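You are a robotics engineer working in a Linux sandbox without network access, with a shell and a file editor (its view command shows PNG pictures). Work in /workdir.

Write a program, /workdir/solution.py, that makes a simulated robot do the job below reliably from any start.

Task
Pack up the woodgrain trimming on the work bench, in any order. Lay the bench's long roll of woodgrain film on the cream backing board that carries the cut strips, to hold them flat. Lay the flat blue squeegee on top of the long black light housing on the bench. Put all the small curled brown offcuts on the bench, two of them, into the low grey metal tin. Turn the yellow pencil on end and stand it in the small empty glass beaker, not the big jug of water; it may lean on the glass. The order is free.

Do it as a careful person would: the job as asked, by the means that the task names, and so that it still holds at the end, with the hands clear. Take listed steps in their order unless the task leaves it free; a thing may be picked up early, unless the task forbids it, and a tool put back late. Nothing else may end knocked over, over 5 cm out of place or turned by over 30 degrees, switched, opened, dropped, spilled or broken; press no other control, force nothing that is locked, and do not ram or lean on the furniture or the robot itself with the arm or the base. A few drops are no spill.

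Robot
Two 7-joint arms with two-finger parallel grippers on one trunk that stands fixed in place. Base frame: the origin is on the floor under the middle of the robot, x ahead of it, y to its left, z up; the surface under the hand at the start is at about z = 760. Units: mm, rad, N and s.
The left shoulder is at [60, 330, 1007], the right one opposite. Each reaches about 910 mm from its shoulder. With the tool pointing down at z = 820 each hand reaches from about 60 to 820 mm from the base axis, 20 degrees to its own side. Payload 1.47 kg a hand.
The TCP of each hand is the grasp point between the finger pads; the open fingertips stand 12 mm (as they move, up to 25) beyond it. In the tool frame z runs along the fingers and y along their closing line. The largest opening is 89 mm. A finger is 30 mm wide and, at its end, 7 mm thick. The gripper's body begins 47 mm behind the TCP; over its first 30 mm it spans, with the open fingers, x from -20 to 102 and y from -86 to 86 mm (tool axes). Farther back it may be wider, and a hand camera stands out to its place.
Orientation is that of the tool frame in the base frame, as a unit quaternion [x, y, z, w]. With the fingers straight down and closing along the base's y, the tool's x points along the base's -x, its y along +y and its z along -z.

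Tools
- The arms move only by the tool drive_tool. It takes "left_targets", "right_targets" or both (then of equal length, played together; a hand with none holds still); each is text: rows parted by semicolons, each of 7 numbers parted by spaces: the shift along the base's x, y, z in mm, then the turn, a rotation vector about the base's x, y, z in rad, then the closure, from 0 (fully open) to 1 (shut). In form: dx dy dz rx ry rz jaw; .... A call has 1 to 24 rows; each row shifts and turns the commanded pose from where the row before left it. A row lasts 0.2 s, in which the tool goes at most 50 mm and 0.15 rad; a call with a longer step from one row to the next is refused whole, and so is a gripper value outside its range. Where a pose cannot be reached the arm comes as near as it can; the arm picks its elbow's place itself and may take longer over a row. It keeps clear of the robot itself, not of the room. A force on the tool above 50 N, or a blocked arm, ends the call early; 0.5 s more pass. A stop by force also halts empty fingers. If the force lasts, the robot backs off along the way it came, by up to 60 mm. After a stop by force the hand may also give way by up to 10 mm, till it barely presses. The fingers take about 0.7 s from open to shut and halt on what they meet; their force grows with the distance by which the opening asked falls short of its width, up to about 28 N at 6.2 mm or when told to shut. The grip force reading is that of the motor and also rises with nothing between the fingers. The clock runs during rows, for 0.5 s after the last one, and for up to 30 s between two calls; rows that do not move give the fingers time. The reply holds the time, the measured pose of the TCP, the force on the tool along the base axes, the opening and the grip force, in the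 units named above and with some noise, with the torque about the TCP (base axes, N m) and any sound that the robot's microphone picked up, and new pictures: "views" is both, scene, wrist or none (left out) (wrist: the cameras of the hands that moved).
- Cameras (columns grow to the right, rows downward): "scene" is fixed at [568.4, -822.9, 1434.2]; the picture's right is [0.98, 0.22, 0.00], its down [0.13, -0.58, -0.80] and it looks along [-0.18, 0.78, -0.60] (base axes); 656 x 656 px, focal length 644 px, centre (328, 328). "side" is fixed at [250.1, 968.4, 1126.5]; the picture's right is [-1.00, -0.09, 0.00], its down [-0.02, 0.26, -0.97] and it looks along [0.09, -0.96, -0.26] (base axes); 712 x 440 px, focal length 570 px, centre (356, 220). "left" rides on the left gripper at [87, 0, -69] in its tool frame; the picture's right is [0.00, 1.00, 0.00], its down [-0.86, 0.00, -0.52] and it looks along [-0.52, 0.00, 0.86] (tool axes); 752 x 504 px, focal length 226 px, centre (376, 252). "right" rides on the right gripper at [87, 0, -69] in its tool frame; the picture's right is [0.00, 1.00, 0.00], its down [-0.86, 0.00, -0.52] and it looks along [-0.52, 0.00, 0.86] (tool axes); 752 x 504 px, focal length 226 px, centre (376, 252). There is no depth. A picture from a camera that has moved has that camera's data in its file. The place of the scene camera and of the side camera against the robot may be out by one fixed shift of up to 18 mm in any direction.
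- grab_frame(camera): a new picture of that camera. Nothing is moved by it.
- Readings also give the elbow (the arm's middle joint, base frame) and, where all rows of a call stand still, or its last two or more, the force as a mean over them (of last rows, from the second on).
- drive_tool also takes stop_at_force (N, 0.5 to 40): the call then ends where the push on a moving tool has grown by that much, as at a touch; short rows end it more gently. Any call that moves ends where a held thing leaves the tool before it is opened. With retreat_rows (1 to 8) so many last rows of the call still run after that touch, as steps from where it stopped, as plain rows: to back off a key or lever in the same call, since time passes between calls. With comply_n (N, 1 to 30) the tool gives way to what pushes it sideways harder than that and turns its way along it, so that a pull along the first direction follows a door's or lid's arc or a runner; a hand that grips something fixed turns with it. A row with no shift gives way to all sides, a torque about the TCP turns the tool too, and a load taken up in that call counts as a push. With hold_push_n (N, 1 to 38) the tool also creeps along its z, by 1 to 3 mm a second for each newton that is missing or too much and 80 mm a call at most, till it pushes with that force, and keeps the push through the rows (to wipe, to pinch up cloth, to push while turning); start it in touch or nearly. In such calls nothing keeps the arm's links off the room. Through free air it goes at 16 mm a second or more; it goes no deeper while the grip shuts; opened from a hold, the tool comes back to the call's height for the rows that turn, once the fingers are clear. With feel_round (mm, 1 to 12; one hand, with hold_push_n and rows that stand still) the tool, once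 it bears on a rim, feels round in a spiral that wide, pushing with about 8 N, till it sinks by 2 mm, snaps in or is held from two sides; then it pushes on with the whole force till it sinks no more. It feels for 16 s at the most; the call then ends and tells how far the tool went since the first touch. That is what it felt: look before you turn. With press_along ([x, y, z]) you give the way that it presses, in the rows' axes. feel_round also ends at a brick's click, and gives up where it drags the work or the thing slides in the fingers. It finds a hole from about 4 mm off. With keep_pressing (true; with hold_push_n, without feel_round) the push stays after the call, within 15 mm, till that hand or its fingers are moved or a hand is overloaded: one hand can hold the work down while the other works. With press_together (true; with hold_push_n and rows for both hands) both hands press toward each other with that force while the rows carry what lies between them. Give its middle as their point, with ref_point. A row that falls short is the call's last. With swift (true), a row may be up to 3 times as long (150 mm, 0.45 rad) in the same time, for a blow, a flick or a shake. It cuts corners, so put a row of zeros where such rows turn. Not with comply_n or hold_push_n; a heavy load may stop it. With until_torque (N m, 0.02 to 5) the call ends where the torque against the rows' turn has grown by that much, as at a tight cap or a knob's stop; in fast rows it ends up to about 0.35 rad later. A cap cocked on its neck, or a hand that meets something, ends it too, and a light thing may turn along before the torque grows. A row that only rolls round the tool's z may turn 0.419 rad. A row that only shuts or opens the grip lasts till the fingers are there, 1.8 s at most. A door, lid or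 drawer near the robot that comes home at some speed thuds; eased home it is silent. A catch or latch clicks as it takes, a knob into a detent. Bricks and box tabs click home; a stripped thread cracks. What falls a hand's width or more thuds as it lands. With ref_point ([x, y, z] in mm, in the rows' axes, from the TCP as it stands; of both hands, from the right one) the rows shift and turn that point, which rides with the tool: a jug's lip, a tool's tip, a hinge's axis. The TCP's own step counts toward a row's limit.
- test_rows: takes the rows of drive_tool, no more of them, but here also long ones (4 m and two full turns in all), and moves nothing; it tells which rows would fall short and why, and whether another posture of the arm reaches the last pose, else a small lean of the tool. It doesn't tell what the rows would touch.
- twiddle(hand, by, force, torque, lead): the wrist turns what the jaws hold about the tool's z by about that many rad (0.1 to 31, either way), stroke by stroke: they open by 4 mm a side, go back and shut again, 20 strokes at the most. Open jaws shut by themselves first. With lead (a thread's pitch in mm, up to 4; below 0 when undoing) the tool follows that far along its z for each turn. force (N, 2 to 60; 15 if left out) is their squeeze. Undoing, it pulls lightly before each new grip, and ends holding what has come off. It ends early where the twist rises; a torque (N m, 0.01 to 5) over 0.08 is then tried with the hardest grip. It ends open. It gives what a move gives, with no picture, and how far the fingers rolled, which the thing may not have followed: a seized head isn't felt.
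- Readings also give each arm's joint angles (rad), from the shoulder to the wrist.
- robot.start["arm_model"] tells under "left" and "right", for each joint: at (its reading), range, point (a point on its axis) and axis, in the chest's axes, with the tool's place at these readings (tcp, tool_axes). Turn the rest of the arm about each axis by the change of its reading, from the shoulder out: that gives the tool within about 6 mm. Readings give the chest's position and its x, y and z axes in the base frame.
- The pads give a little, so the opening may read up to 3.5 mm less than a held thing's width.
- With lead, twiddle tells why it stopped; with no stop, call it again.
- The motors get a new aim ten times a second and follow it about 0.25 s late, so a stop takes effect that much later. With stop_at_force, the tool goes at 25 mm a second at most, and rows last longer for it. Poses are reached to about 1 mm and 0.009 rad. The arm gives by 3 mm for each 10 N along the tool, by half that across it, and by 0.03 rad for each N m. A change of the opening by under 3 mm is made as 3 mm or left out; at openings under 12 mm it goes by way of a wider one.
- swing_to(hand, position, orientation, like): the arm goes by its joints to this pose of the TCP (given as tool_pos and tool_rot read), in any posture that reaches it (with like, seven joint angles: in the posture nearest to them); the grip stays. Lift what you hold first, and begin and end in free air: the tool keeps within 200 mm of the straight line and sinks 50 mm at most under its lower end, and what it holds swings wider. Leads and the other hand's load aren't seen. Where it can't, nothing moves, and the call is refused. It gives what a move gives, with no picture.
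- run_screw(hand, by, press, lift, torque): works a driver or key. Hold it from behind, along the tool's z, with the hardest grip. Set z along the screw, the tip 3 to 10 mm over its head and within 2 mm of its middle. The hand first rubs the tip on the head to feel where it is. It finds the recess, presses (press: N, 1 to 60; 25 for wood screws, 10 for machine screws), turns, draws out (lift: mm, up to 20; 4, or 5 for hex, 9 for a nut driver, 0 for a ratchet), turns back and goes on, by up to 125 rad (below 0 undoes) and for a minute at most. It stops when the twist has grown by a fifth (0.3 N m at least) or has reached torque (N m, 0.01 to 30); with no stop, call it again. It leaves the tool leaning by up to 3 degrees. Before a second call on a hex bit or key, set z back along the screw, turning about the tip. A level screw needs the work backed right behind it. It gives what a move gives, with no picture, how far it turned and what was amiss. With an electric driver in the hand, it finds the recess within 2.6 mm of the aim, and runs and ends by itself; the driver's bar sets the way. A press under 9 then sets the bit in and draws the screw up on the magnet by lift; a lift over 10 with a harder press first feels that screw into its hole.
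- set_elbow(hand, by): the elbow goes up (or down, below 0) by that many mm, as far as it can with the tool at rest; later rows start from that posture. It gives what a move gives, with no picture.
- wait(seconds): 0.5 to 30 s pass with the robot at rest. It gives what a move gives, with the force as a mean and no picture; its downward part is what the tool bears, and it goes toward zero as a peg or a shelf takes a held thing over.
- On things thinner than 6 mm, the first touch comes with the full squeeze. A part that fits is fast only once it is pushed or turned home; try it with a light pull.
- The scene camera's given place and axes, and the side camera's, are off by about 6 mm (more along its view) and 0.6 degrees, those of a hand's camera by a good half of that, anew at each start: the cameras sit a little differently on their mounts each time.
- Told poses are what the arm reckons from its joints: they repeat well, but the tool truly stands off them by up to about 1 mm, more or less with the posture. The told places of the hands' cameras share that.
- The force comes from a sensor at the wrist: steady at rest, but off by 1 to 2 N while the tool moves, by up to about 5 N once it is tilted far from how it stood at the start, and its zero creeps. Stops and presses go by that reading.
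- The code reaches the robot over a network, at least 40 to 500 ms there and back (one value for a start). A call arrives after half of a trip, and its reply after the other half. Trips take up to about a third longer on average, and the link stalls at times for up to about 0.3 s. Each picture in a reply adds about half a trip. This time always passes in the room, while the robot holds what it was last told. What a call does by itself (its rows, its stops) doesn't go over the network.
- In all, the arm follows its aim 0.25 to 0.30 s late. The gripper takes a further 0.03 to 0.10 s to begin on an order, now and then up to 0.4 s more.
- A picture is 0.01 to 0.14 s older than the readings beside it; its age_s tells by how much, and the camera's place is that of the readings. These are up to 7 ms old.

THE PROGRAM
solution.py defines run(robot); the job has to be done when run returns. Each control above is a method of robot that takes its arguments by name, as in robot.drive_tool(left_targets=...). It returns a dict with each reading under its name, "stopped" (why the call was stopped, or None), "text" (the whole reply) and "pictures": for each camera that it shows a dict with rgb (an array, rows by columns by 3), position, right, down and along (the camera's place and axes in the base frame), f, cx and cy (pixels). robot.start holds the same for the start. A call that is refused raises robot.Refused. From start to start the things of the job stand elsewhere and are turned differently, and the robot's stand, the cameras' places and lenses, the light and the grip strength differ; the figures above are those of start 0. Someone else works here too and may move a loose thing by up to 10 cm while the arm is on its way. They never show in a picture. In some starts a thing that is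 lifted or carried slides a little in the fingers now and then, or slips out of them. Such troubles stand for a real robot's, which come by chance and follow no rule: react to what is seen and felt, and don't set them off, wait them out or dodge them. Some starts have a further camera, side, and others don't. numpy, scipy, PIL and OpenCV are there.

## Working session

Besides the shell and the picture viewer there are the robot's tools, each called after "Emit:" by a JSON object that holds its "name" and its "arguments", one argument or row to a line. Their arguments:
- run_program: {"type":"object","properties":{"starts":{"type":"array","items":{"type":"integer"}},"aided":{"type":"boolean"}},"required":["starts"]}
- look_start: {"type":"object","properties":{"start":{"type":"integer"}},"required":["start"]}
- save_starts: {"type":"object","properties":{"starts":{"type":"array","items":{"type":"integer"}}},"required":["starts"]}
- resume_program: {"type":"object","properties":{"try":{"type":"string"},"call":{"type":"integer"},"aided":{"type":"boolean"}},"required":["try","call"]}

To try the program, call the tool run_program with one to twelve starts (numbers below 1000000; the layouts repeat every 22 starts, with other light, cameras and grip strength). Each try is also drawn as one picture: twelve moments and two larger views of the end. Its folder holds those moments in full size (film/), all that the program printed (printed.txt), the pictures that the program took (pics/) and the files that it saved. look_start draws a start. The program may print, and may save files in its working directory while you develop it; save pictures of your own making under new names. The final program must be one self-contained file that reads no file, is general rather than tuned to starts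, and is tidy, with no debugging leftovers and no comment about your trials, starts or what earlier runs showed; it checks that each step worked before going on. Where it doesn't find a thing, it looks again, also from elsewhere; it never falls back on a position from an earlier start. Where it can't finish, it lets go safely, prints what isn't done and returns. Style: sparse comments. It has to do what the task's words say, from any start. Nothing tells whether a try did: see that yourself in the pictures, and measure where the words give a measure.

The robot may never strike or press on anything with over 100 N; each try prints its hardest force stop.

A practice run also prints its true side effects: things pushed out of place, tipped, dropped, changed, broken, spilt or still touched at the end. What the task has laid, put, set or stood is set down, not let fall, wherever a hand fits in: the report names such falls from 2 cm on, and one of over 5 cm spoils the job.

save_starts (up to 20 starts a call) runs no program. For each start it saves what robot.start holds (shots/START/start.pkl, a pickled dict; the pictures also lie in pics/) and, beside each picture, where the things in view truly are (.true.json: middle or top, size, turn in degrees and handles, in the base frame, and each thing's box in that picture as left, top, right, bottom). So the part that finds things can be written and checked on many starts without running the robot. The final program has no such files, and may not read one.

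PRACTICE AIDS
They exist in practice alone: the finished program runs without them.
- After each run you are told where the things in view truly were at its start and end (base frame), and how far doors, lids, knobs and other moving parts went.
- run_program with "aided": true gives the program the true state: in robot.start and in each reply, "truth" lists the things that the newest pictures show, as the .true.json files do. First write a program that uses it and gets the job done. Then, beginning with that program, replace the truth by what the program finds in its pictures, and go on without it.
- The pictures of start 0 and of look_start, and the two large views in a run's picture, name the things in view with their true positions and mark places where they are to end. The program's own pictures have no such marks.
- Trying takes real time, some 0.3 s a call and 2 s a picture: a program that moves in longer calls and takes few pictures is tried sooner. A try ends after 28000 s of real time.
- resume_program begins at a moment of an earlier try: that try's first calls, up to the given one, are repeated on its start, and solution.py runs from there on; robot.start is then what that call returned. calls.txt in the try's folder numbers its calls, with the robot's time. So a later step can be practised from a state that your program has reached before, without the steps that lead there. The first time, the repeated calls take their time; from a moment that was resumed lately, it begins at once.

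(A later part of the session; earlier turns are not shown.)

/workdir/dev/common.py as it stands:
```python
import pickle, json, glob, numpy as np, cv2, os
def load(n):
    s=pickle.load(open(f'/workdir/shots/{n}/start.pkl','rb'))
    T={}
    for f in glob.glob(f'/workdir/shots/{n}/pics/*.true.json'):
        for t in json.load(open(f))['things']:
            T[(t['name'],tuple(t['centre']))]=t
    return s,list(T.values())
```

View /workdir/dev/m0.jpg

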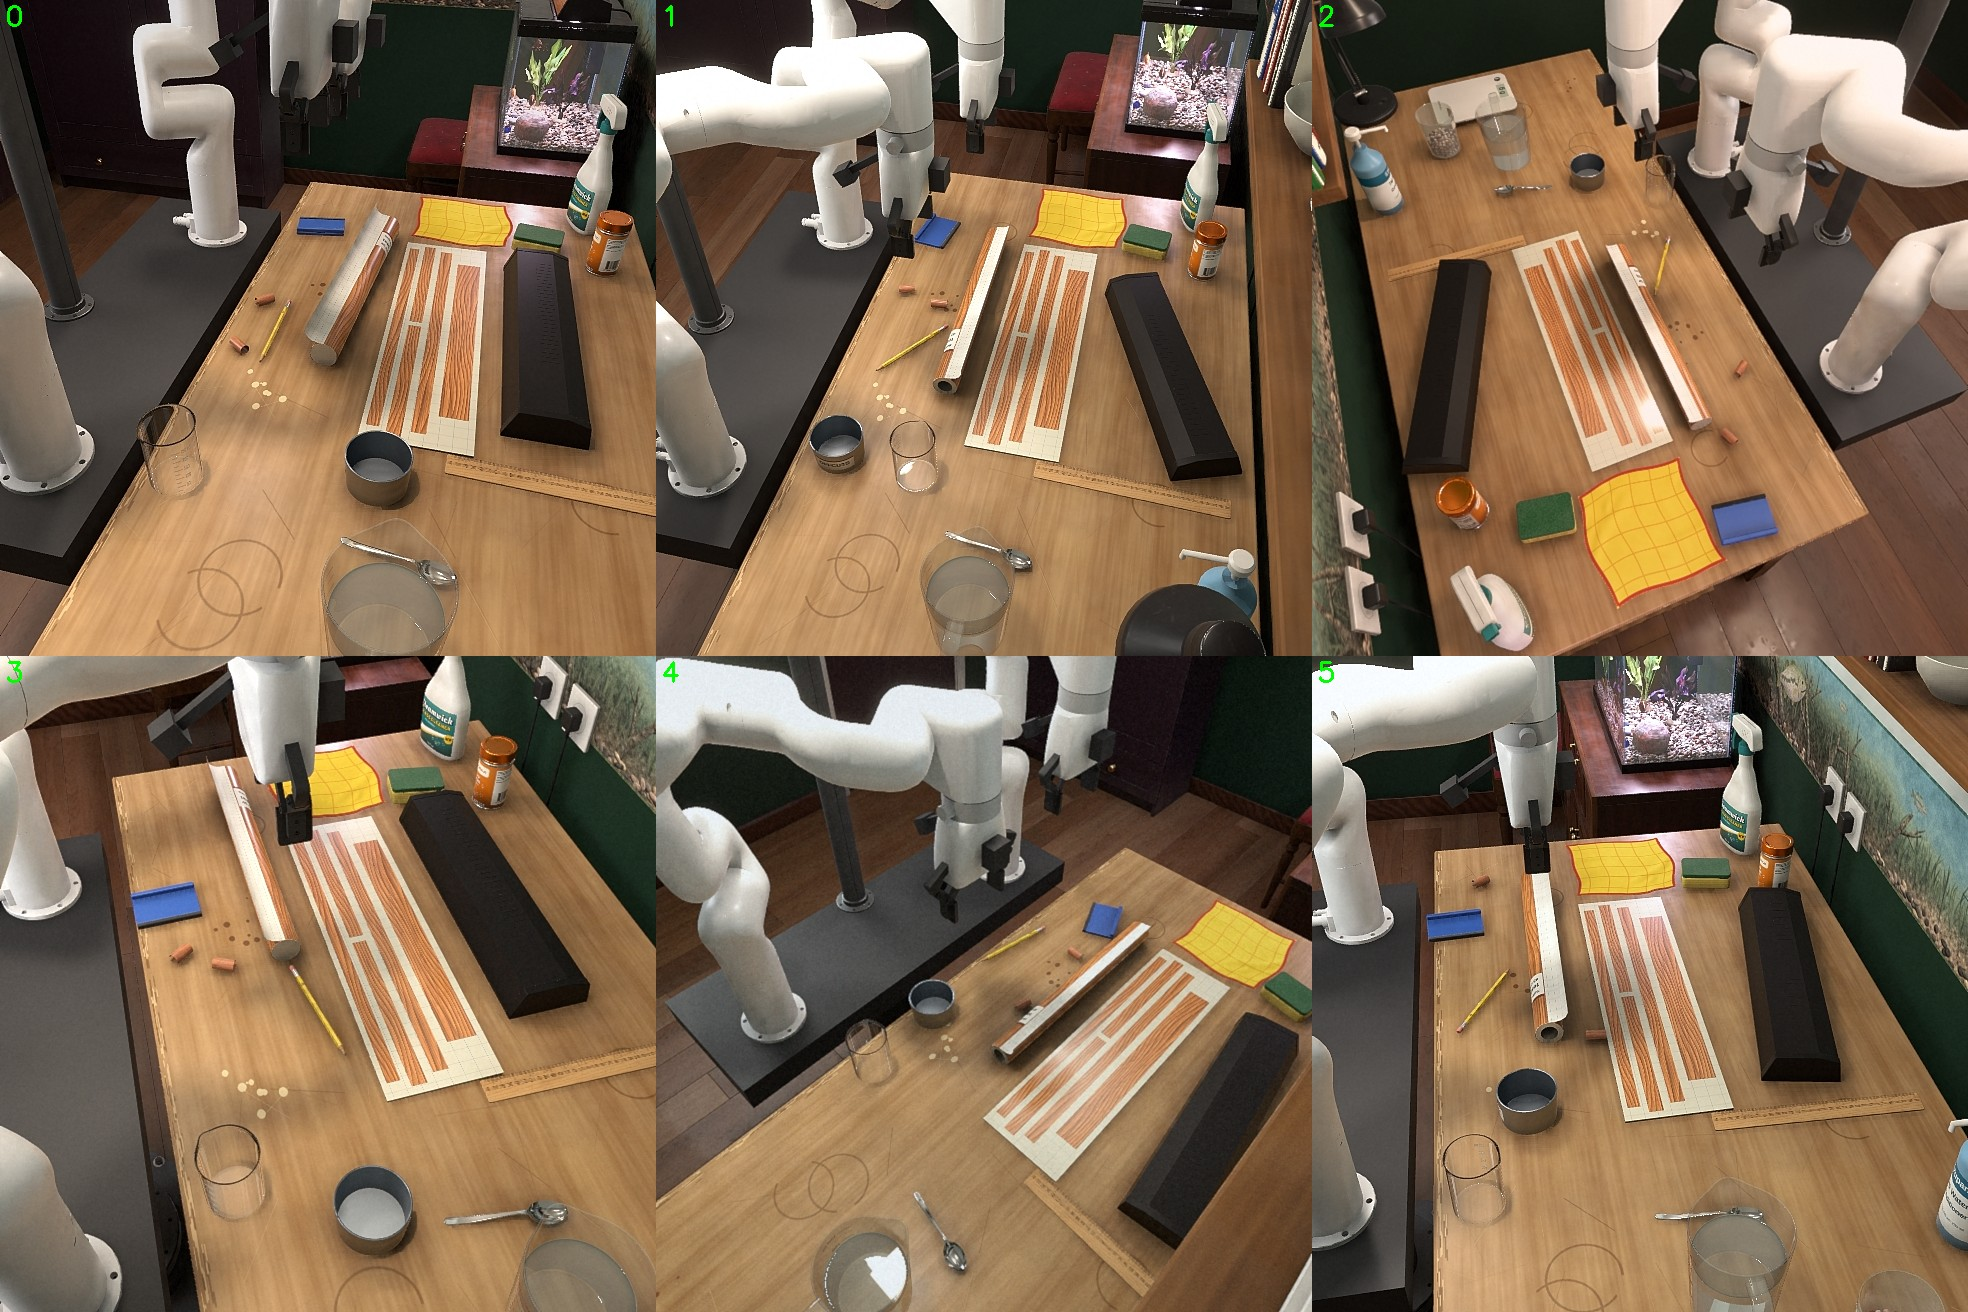

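View /workdir/dev/m1.jpg

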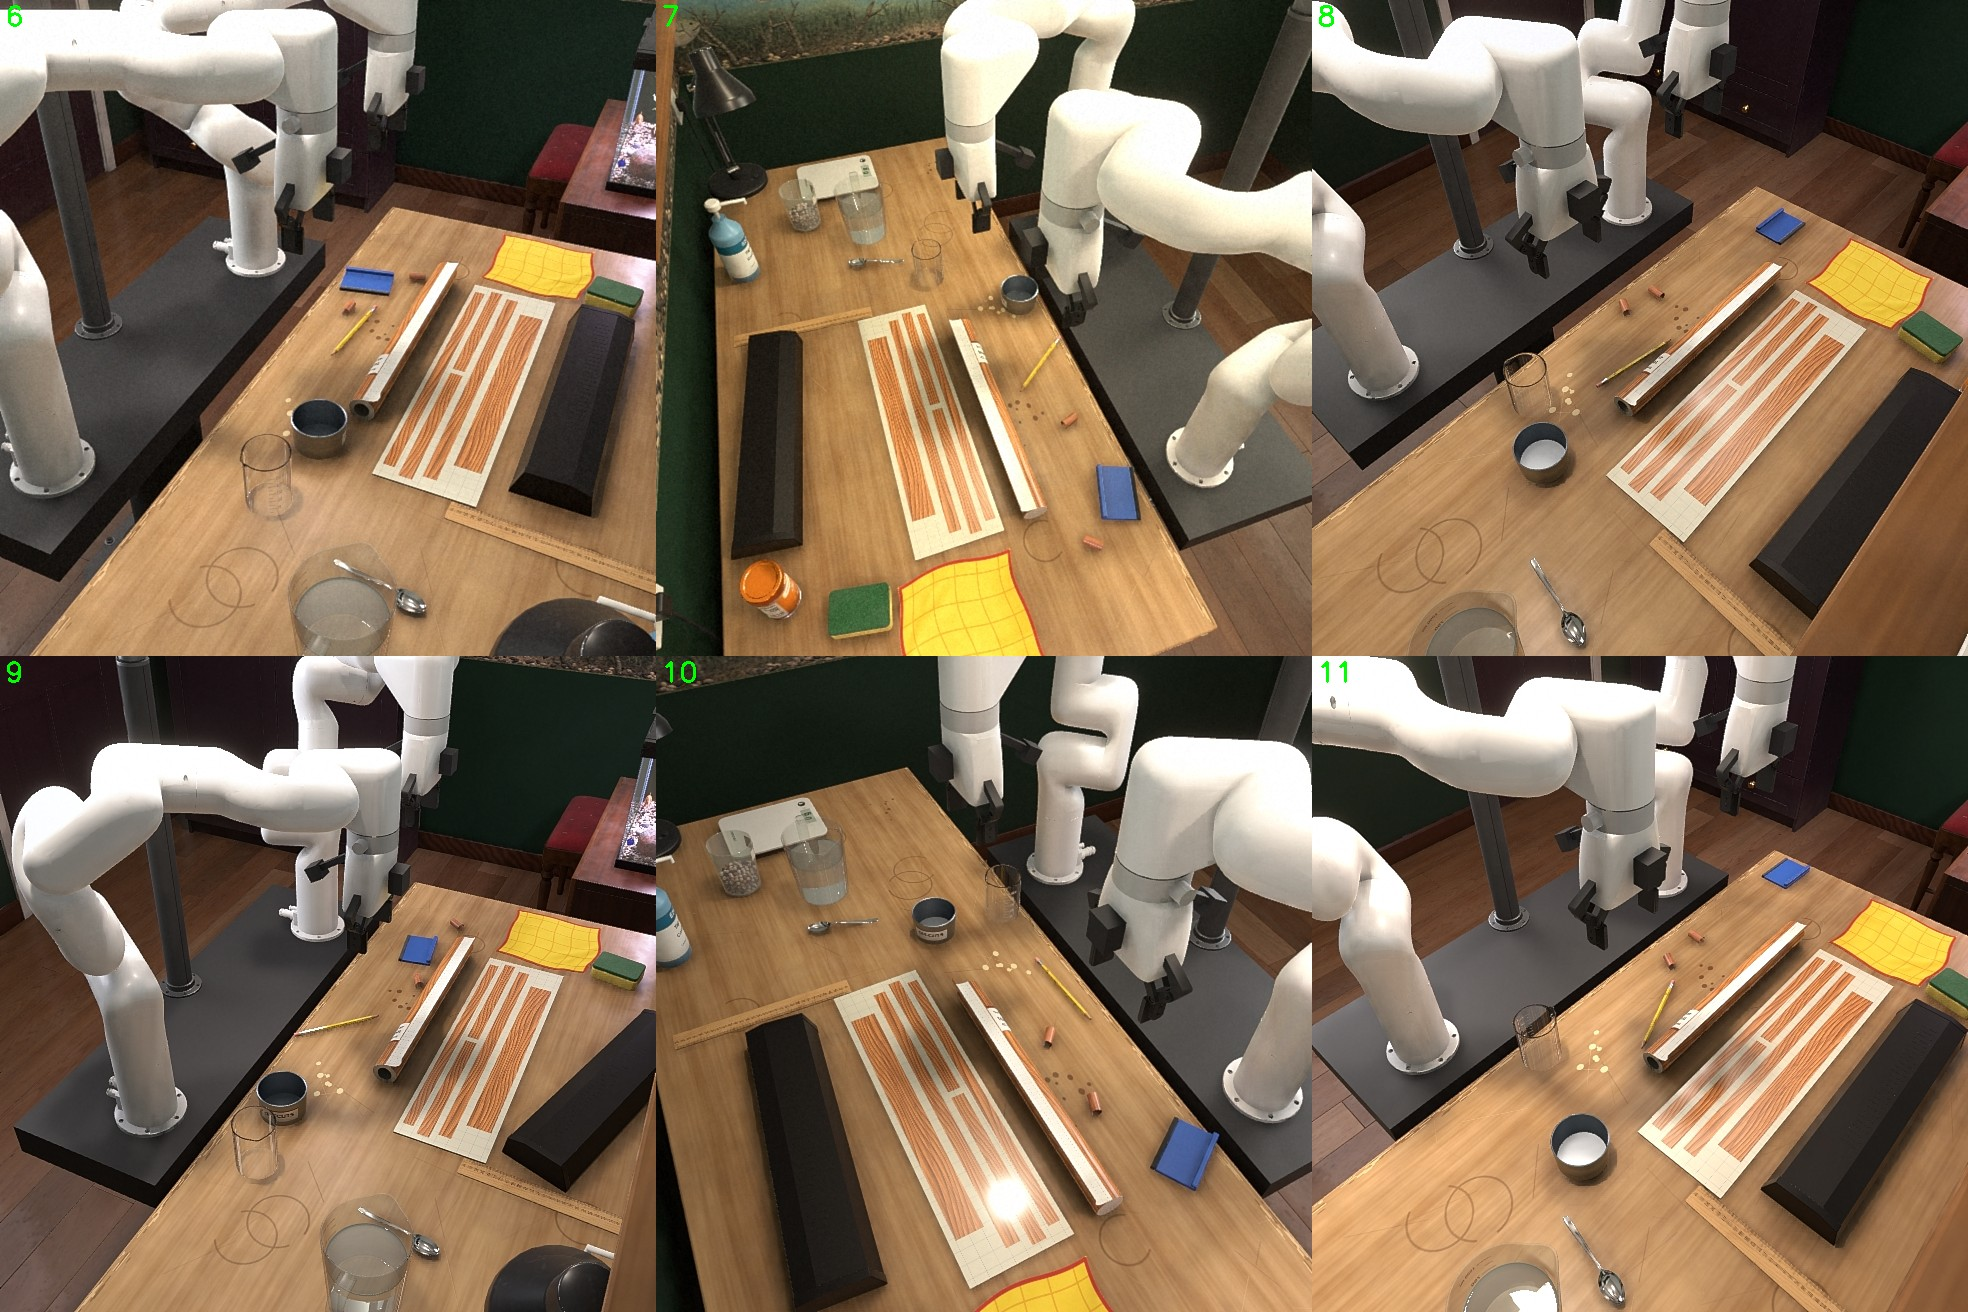

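View /workdir/dev/m2.jpg

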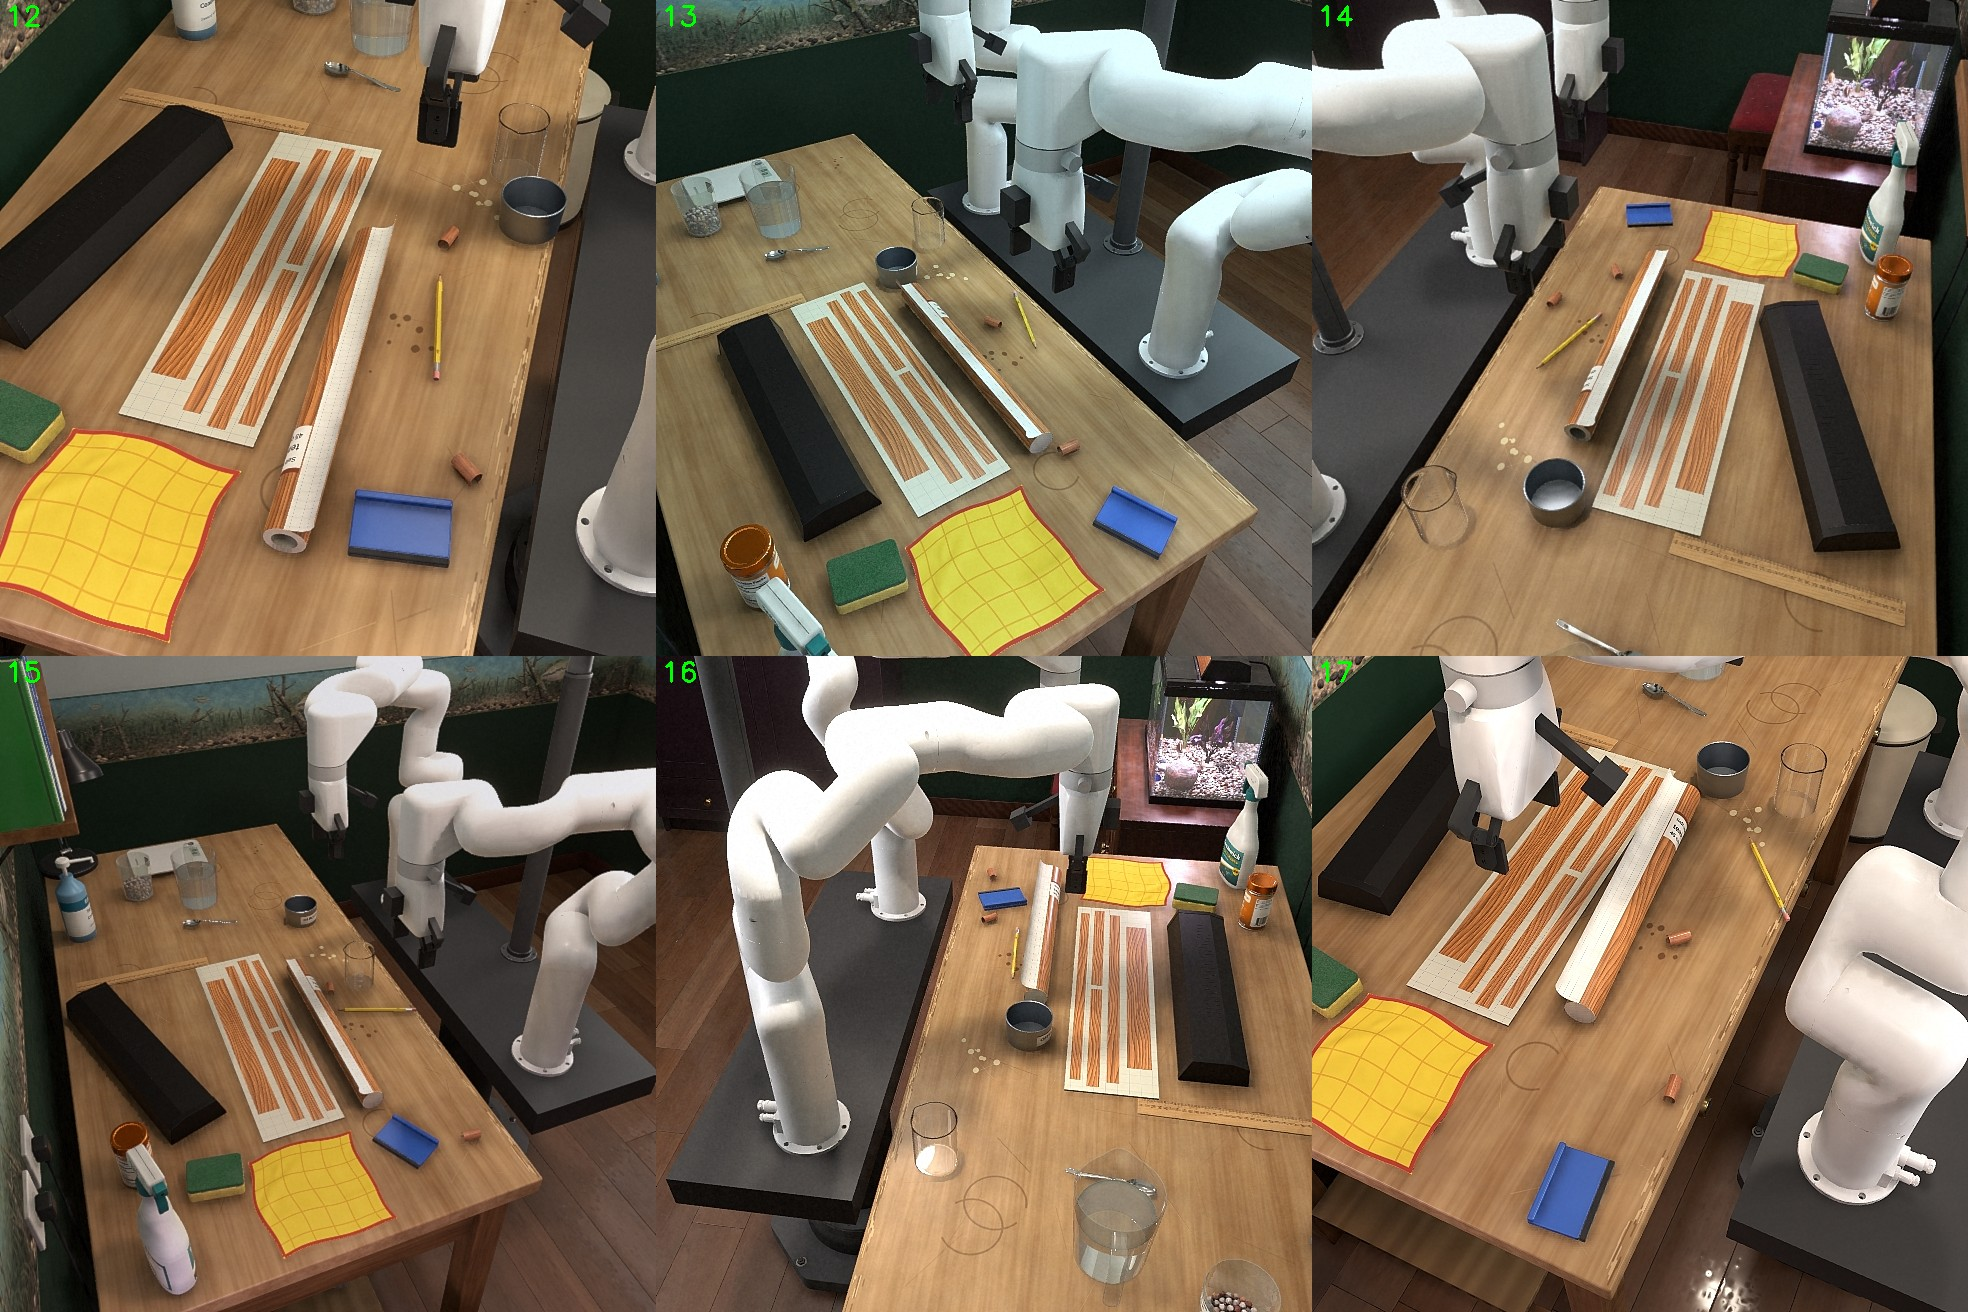

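```bash
cd /workdir/dev && python3 -c "
from common import *
for g in range(3):
    ims=[]
    for n in range(g*3+1,g*3+4):
        s,T=load(n)
        r=[]
        for c in ('right','left'):
            im=s['pictures'][c]['rgb'][:,:,::-1].copy()
            cv2.putText(im,str(n),(5,25),0,0.9,(0,255,0),2)
            r.append(im)
        ims.append(np.hstack(r))
    cv2.imwrite(f'm{g}.jpg',np.vstack(ims),[1,90])
"
```

```text
(no output)
```

View /workdir/dev/m0.jpg

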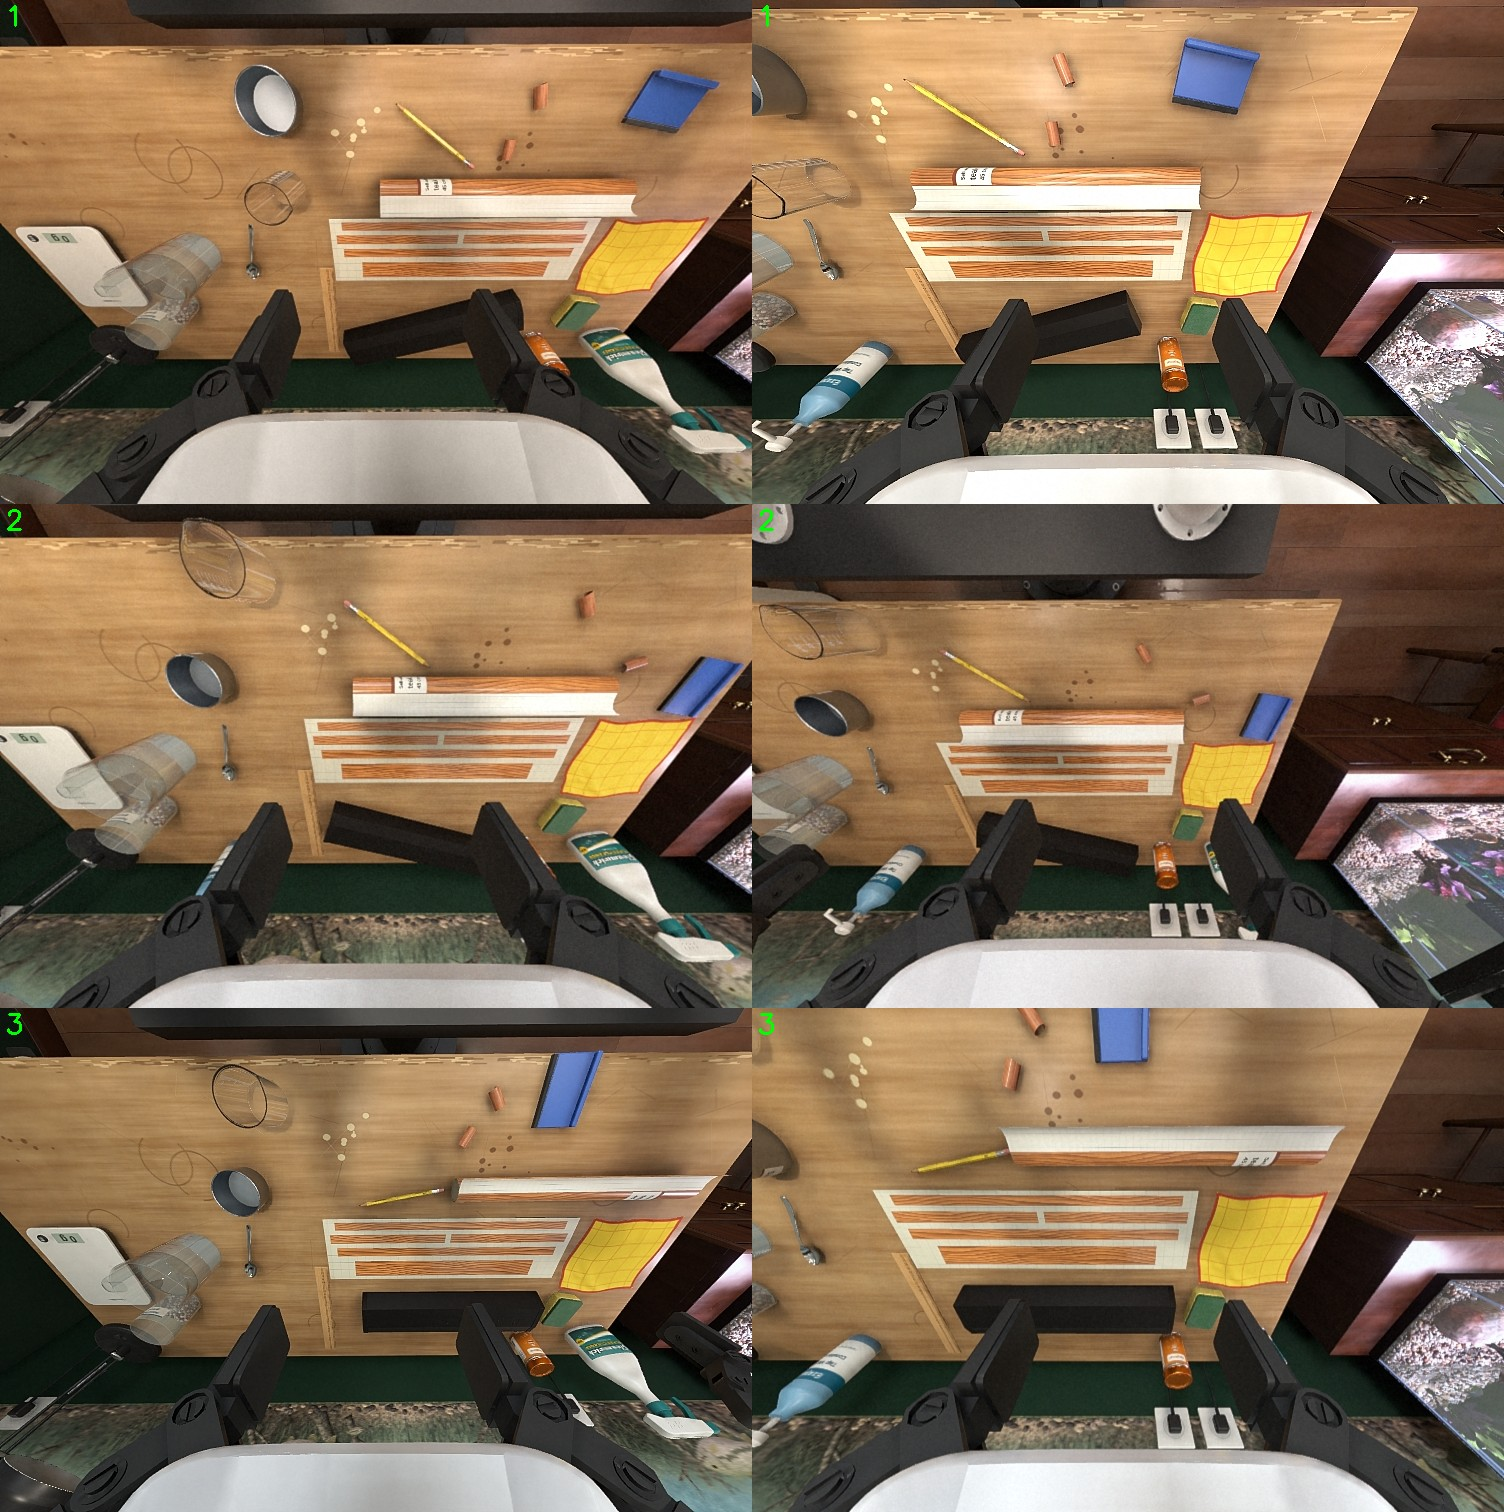

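```bash
cd /workdir && cat > dev/base.py <<'E'
import numpy as np, cv2, pickle, time
from scipy.spatial.transform import Rotation as Rot
DOWN=Rot.from_quat([0,1,0,0])
def ori(yaw=0,tilt=0):
    return Rot.from_euler('z',yaw,degrees=True)*DOWN*Rot.from_euler('y',tilt,degrees=True)
class B:
    def __init__(s,robot):
        s.r=robot; s.last=robot.start; s.jaw={'left':0,'right':0}; s.log=[]
    def pose(s,h):
        return np.array(s.last[h+'_tool_pos']),Rot.from_quat(s.last[h+'_tool_rot'])
    def go(s,h,p=None,R=None,jaw=None,step=40,turn=0.12,**kw):
        p0,R0=s.pose(h)
        p=p0 if p is None else np.array(p,float); R=R0 if R is None else R
        if jaw is not None: s.jaw[h]=jaw
        d=p-p0; w=(R*R0.inv()).as_rotvec()
        n=max(1,int(np.ceil(max(np.linalg.norm(d)/step,np.linalg.norm(w)/turn))))
        row=' '.join('%.4f'%v for v in [*(d/n),*(w/n),s.jaw[h]])
        while n>0:
            k=min(n,24); n-=k
            s.last=s.r.drive_tool(**{h+'_targets':';'.join([row]*k)},**kw)
            if s.last['stopped']: print('STOP',s.last['stopped']); break
        return s.last
    def pic(s,c,tag=''):
        r=s.r.grab_frame(camera=c)
        s.log.append((tag,c,r['pictures'][c],r.get('truth'),{k:v for k,v in s.last.items() if k not in('pictures','text','truth')}))
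        return r
    def save(s): pickle.dump(s.log,open('log.pkl','wb'))
E
cat dev/base.py > solution.py && cat >> solution.py <<'E'
def run(robot):
    b=B(robot)
    import os; print(os.getcwd(), os.listdir('.'))
    r=robot.test_rows(left_targets='500 -100 -290 0 0 0 0'); print({k:v for k,v in r.items()})
    r=robot.test_rows(left_targets='0 0 0 0 0 1.5 0;0 0 0 0 0 1.5 0'); print(r['text'])
    r=robot.test_rows(left_targets='0 0 0 0 0 -1.5 0;0 0 0 0 0 -1.5 0'); print(r['text'])
    r=b.go('left',[350,400,1100]); print(r)
    r=b.go('right',[400,-100,950]); print(r['text'])
    r=b.pic('right'); print({k:v for k,v in r.items() if k not in('pictures','truth')})
    b.go('right',[380,-150,830])
    for jaw in (0,0.25,0.5,0.7,0.85,1):
        b.go('right',[380,-150,795],jaw=jaw)
        b.go('right',jaw=jaw)
        r=b.go('right',[380,-150,765],stop_at_force=3,step=3)
        r=robot.wait(seconds=0.5); b.last=r
        print(jaw,r['time_s'],r['right_tool_pos'],r['right_ft_force'],r['right_opening'],r['right_gripper_force'])
        b.go('right',[380,-150,795])
    b.pic('right','shut')
    b.go('right',[380,-150,900],jaw=0)
    b.go('right',[290,0,860],ori(0)); b.pic('right','pencil')
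    b.go('right',[290,-300,940],ori(0)); b.pic('right','beaker')
    b.go('right',[520,-280,900],ori(0)); b.pic('right','tin')
    b.go('right',[400,-280,1000],ori(0))
    b.go('left',[300,374,860],ori(0)); b.pic('left','squeegee')
    b.go('left',[420,400,900],ori(0)); b.pic('left','roll')
    b.go('left',[420,154,900],ori(0)); b.pic('left','roll')
    b.go('left',[720,154,900],ori(0)); b.pic('left','housing')
    b.pic('scene');b.pic('side')
    b.save()
E
```

```text
(no output)
```

Emit:
{"name": "run_program", "arguments": {
  "starts": [0],
  "aided": true
}}

```text
start 0: the program ran to its end; ended at 62 s after 56 calls; force stops 0; side effects: none; picture: runs/003_start0/film.png
truly, at the start (base frame, mm): roll of teak film middle [403.0, 154.0, 794.0], turned 85.0 degrees; waxed backing board middle [550.0, 70.0, 762.0], turned -90.0 degrees; felt-edged squeegee middle [280.0, 374.0, 768.0], turned -171.0 degrees; bare light housing middle [724.0, 70.0, 785.0], turned -90.0 degrees; curled offcut middle [248.0, 73.0, 768.0], turned 134.0 degrees; scrap tin middle [509.0, -279.0, 785.0], turned -126.0 degrees; curled offcut middle [246.0, -62.0, 768.0], turned -127.0 degrees; pencil middle [290.0, 0.0, 764.0], turned -90.0 degrees; lab beaker middle [252.0, -331.0, 807.0], turned 50.0 degrees; narrow woodgrain strip middle [487.0, 70.0, 764.0], turned -90.0 degrees; short woodgrain strip middle [518.0, 207.0, 764.0], turned -90.0 degrees; long woodgrain strip middle [552.0, 70.0, 764.0], turned -90.0 degrees; short woodgrain strip middle [518.0, -67.0, 764.0], turned -90.0 degrees; wide woodgrain strip middle [598.0, 70.0, 764.0], turned -90.0 degrees
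truly, at the end (base frame, mm): roll of teak film middle [403.0, 154.0, 794.0], turned 85.0 degrees; waxed backing board middle [550.0, 70.0, 762.0], turned -90.0 degrees; felt-edged squeegee middle [280.0, 374.0, 768.0], turned -171.0 degrees; bare light housing middle [724.0, 70.0, 785.0], turned -90.0 degrees; curled offcut middle [248.0, 73.0, 768.0], turned 134.0 degrees; scrap tin middle [509.0, -279.0, 785.0], turned -126.0 degrees; curled offcut middle [246.0, -62.0, 768.0], turned -127.0 degrees; pencil middle [290.0, 0.0, 764.0], turned -90.0 degrees; lab beaker middle [252.0, -331.0, 807.0], turned 50.0 degrees; wide woodgrain strip middle [598.0, 70.0, 764.0], turned -90.0 degrees; lid middle [850.0, 340.0, 864.0], turned -90.0 degrees; long woodgrain strip middle [552.0, 70.0, 764.0], turned -90.0 degrees; fish flakes middle [850.0, 340.0, 815.0], turned -90.0 degrees; short woodgrain strip middle [518.0, 207.0, 764.0], turned -90.0 degrees; sponge middle [730.0, 400.0, 776.0]; narrow woodgrain strip middle [487.0, 70.0, 764.0], turned -90.0 degrees
name': 'short woodgrain strip', 'centre': [518.0, 207.0, 764.0], 'size': [262.0, 22.0, 1.0], 'yaw': -90.0, 'tilt': 0, 'foot_top_z': [764.0, 765.0]}, {'name': 'narrow woodgrain strip', 'centre': [487.0, 70.0, 764.0], 'size': [510.0, 19.0, 1.0], 'yaw': -90.0, 'tilt': 0, 'foot_top_z': [764.0, 765.0]}], 'pictures': {}}
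time_s: 5.2
left_tool_pos: [350.4, 399.7, 1100.2]
left_tool_rot: [0.0, 1.0, 0.0, 0.0]
left_ft_force: [-0.1, -0.2, 0.2]
left_ft_torque: [0.02, -0.01, 0.01]
left_opening: 88.8
left_gripper_force: 0.1
left_joint angles: [0.864, -0.866, -0.644, 2.161, -0.48, 1.717, -2.805]
left_elbow: [-43.1, 499.8, 1229.0]
right_tool_pos: [399.5, -100.4, 949.6]
right_tool_rot: [0.001, 1.0, 0.0, -0.001]
right_ft_force: [-0.1, -0.4, 0.1]
right_ft_torque: [0.07, -0.02, 0.0]
right_opening: 88.8
right_gripper_force: 0.0
right_joint angles: [0.951, -0.187, -0.34, 2.281, -0.072, 1.04, -2.489]
right_elbow: [70.9, -345.0, 1304.2]
right joints allow a turn about the tool's z of: [5.585, -0.524]
chest position: [-0.1, -0.1, 1007.0]
chest axes: [[1.0, 0.0, 0.0], [0.0, 1.0, 0.0001], [0.0, -0.0001, 1.0]]
{'stopped': None, 'text': 'taken', 'taken': ''}
STOP stopped in row 9 (right hand): the force on the tool changed by as much as was asked; the commanded pose now lies on the row's line, as far along as the tool got
0 12.3 [380.1, -149.4, 772.6] [0.1, -0.7, 0.2] 88.8 0.0
STOP stopped in row 7 (right hand): the force on the tool changed by as much as was asked; the commanded pose now lies on the row's line, as far along as the tool got
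0.25 18.4 [379.7, -150.3, 779.7] [-0.3, -0.5, 0.1] 66.7 0.3
STOP stopped in row 6 (right hand): the force on the tool changed by as much as was asked; the commanded pose now lies on the row's line, as far along as the tool got
0.5 24.2 [379.2, -150.0, 784.0] [-0.3, -0.3, 0.6] 43.9 0.1
STOP stopped in row 5 (right hand): the force on the tool changed by as much as was asked; the commanded pose now lies on the row's line, as far along as the tool got
0.7 29.7 [379.6, -149.8, 785.4] [-0.2, -0.8, 0.3] 26.7 0.1
STOP stopped in row 5 (right hand): the force on the tool changed by as much as was asked; the commanded pose now lies on the row's line, as far along as the tool got
0.85 35.3 [379.8, -149.7, 785.3] [-0.3, -0.3, 0.5] 12.9 0.0
STOP stopped in row 5 (right hand): the force on the tool changed by as much as was asked; the commanded pose now lies on the row's line, as far along as the tool got
1 40.9 [380.1, -149.2, 784.6] [-0.2, -0.4, 0.1] 0.0 22.9
```

```bash
cd /workdir && ls -R runs/003_start0 | head -40; head -c 2500 runs/003_start0/printed.txt; echo; head -12 runs/003_start0/calls.txt | cut -c1-200
```

```text
runs/003_start0:
calls.txt
film
film.png
log.pkl
pics
printed.txt
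solution.py

runs/003_start0/film:
00_0s.png
01_5s.png
02_11s.png
03_17s.png
04_23s.png
05_29s.png
06_40s.png
07_45s.png
08_50s.png
09_57s.png
10_62s.png
11_62s.png

runs/003_start0/pics:
000_left.json
000_left.png
000_right.json
000_right.png
000_scene.json
000_scene.png
000_side.json
000_side.png
007_right.json
007_right.png
045_right.json
045_right.png
049_right.json
049_right.png
051_right.json
051_right.png
/workdir/runs/003_start0 ['.link', 'solution.py', 'printed.txt', 'pics']
{'stopped': None, 'text': 'left hand would fall short: row 1 (row 1: the arm is stretched; short by 185.0 mm and 0.0 rad; no clear posture reaches the last pose from here)', 'left hand would fall short': 'row 1 (row 1: the arm is stretched; short by 185.0 mm and 0.0 rad; no clear posture reaches the last pose from here)', 'truth': [{'name': 'roll of teak film', 'centre': [403.0, 154.0, 794.0], 'size': [450.0, 52.0, 69.0], 'yaw': 85.0, 'tilt': 0, 'foot_top_z': [760.0, 829.0]}, {'name': 'waxed backing board', 'centre': [550.0, 70.0, 762.0], 'size': [560.0, 160.0, 4.0], 'yaw': -90.0, 'tilt': 0, 'foot_top_z': [760.0, 764.0]}, {'name': 'felt-edged squeegee', 'centre': [280.0, 374.0, 768.0], 'size': [100.0, 70.0, 16.0], 'yaw': -171.0, 'tilt': 0, 'foot_top_z': [760.0, 776.0]}, {'name': 'bare light housing', 'centre': [724.0, 70.0, 785.0], 'size': [460.0, 120.0, 50.0], 'yaw': -90.0, 'tilt': 0, 'foot_top_z': [760.0, 810.0]}, {'name': 'curled offcut', 'centre': [248.0, 73.0, 768.0], 'size': [17.0, 32.0, 17.0], 'yaw': 134.0, 'tilt': 0, 'foot_top_z': [760.0, 777.0]}, {'name': 'scrap tin', 'centre': [509.0, -279.0, 785.0], 'size': [86.0, 84.0, 50.0], 'yaw': -126.0, 'tilt': 0, 'foot_top_z': [760.0, 810.0]}, {'name': 'curled offcut', 'centre': [246.0, -62.0, 768.0], 'size': [17.0, 32.0, 17.0], 'yaw': -127.0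, 'tilt': 0, 'foot_top_z': [760.0, 777.0]}, {'name': 'pencil', 'centre': [290.0, 0.0, 764.0], 'size': [172.0, 8.0, 8.0], 'yaw': -90.0, 'tilt': 0, 'foot_top_z': [760.0, 768.0]}, {'name': 'lab beaker', 'centre': [252.0, -331.0, 807.0], 'size': [75.0, 71.0, 95.0], 'yaw': 50.0, 'tilt': 0, 'foot_top_z': [760.0, 855.0]}, {'name': 'narrow woodgrain strip', 'centre': [487.0, 70.0, 764.0], 'size': [510.0, 19.0, 1.0], 'yaw': -90.0, 'tilt': 0, 'foot_top_z': [764.0, 765.0]}, {'name': 'short woodgrain strip', 'centre': [518.0, 207.0, 764.0], 'size': [262.0, 22.0, 1.0], 'yaw': -90.0, 'tilt': 0, 'foot_top_z': [764.0, 765.0]}, {'name': 'long woodgrain strip', 'centre': [552.0, 70.0, 764.0], 'size': [510.0, 22.0, 1.0], 'yaw': -90.0, 'tilt': 0, 'foot_top_z': [764.0, 765.0]}, {'name': 'short woodgrain strip', 'centre': [518.0, -67.0, 764.0], 'size': [262.0, 22.0, 1.0], 'yaw': -90.0, 'tilt': 0, 'foot_top_z': [764.0, 765.0]}, {'name': 'wide woodgrain strip', 'centre': [598.0, 70.0, 764.0], 'size': [430.0, 43.0, 1.0], 'yaw': -90.0, 'tilt': 0, 'foot_top_z': [764.0, 765.0]}], 'pictures': {}}
every row is in reach
left ha
1 0.1 s test_rows
2 0.3 s test_rows
3 0.5 s test_rows
4 3.3 s drive_tool
5 5.2 s drive_tool
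6 5.3 s grab_frame
7 6.8 s drive_tool
8 7.8 s drive_tool
9 8.7 s drive_tool
10 11.2 s drive_tool
11 12.3 s wait
12 13.2 s drive_tool
```

```bash
cd /workdir && sed -n 3,4p runs/003_start0/printed.txt | cut -c1-500; sed -n 5p runs/003_start0/printed.txt | cut -c1-1400; ls runs/003_start0/pics | wc -l; python3 -c "
import pickle
L=pickle.load(open('runs/003_start0/log.pkl','rb'))
print([(l[0],l[1],l[2].keys()) for l in L][:3])
"; cat runs/003_start0/pics/045_right.json
```

```text
every row is in reach
left hand would fall short: row 2 (row 2: joint 1, 7 at its end (1 is at the shoulder); short by 2.0 mm and 1.204 rad; another posture of the arm reaches the last pose)
{'stopped': None, 'text': "time_s: 3.3\nleft_tool_pos: [350.5, 399.7, 1100.2]\nleft_tool_rot: [0.0, 1.0, 0.0, 0.0]\nleft_ft_force: [-0.2, 0.0, 0.3]\nleft_ft_torque: [0.0, -0.02, 0.0]\nleft_opening: 88.8\nleft_gripper_force: 0.1\nleft_joint angles: [0.866, -0.866, -0.644, 2.161, -0.48, 1.717, -2.805]\nleft_elbow: [-43.1, 499.8, 1229.0]\nright_tool_pos: [374.8, -111.9, 1153.9]\nright_tool_rot: [0.0, 1.0, 0.0, -0.001]\nright_ft_force: [0.2, -0.1, -0.3]\nright_ft_torque: [0.02, 0.04, 0.0]\nright_opening: 88.8\nright_gripper_force: 0.0\nright_joint angles: [0.99, -0.297, -0.305, 1.791, -0.087, 1.635, -2.45]\nright_elbow: [52.9, -369.9, 1301.8]\nleft joints allow a turn about the tool's z of: [1.222, -6.283]\nchest position: [-0.1, 0.0, 1007.0]\nchest axes: [[1.0, 0.0, 0.0], [0.0, 1.0, 0.0], [0.0, 0.0, 1.0]]", 'time_s': 3.3, 'left_tool_pos': [350.5, 399.7, 1100.2], 'left_tool_rot': [0.0, 1.0, 0.0, 0.0], 'left_ft_force': [-0.2, 0.0, 0.3], 'left_ft_torque': [0.0, -0.02, 0.0], 'left_opening': 88.8, 'left_gripper_force': 0.1, 'left_joint angles': [0.866, -0.866, -0.644, 2.161, -0.48, 1.717, -2.805], 'left_elbow': [-43.1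, 499.8, 1229.0], 'right_tool_pos': [374.8, -111.9, 1153.9], 'right_tool_rot': [0.0, 1.0, 0.0, -0.001], 'right_ft_force': [0.2, -0.1, -0.3], 'right_ft_torque': [0.02, 0.04, 0.0], 'right_opening': 88.8, 'right_gripper_force': 0.0, 'right_joint angles': [0.99, -0.297, -0.305
30
[('', 'right', dict_keys(['position', 'right', 'down', 'along', 'f', 'cx', 'cy', 'age_s', 'rgb'])), ('shut', 'right', dict_keys(['position', 'right', 'down', 'along', 'f', 'cx', 'cy', 'age_s', 'rgb'])), ('pencil', 'right', dict_keys(['position', 'right', 'down', 'along', 'f', 'cx', 'cy', 'age_s', 'rgb']))]
{"position": [293.5, -149.7, 863.5], "right": [0.0022, 1.0, 0.0035], "down": [0.8554, -0.0037, 0.518], "along": [0.518, 0.0019, -0.8554], "f": 225.9, "cx": 376.0, "cy": 252.0, "age_s": 0.049}
```

```bash
cd /workdir && cat > dev/mont.py <<'E'
import cv2,numpy as np,sys
def mont(ims,cols,path,scale=1.0):
    h=max(i.shape[0] for i in ims); w=max(i.shape[1] for i in ims)
    rows=-(-len(ims)//cols); M=np.zeros((rows*h,cols*w,3),np.uint8)
    for k,i in enumerate(ims):
        if i.ndim==2: i=np.dstack([i]*3)
        M[k//cols*h:k//cols*h+i.shape[0],k%cols*w:k%cols*w+i.shape[1]]=i
    if scale!=1: M=cv2.resize(M,None,fx=scale,fy=scale,interpolation=cv2.INTER_AREA if scale<1 else cv2.INTER_CUBIC)
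    cv2.imwrite(path,M[:,:,::-1],[1,92])
E
cd dev; python3 -c "
import pickle
from mont import *
L=pickle.load(open('../runs/003_start0/log.pkl','rb'))
mont([l[2]['rgb'] for l in L[1:9]],2,'m0.jpg')
"
```

```text
(no output)
```

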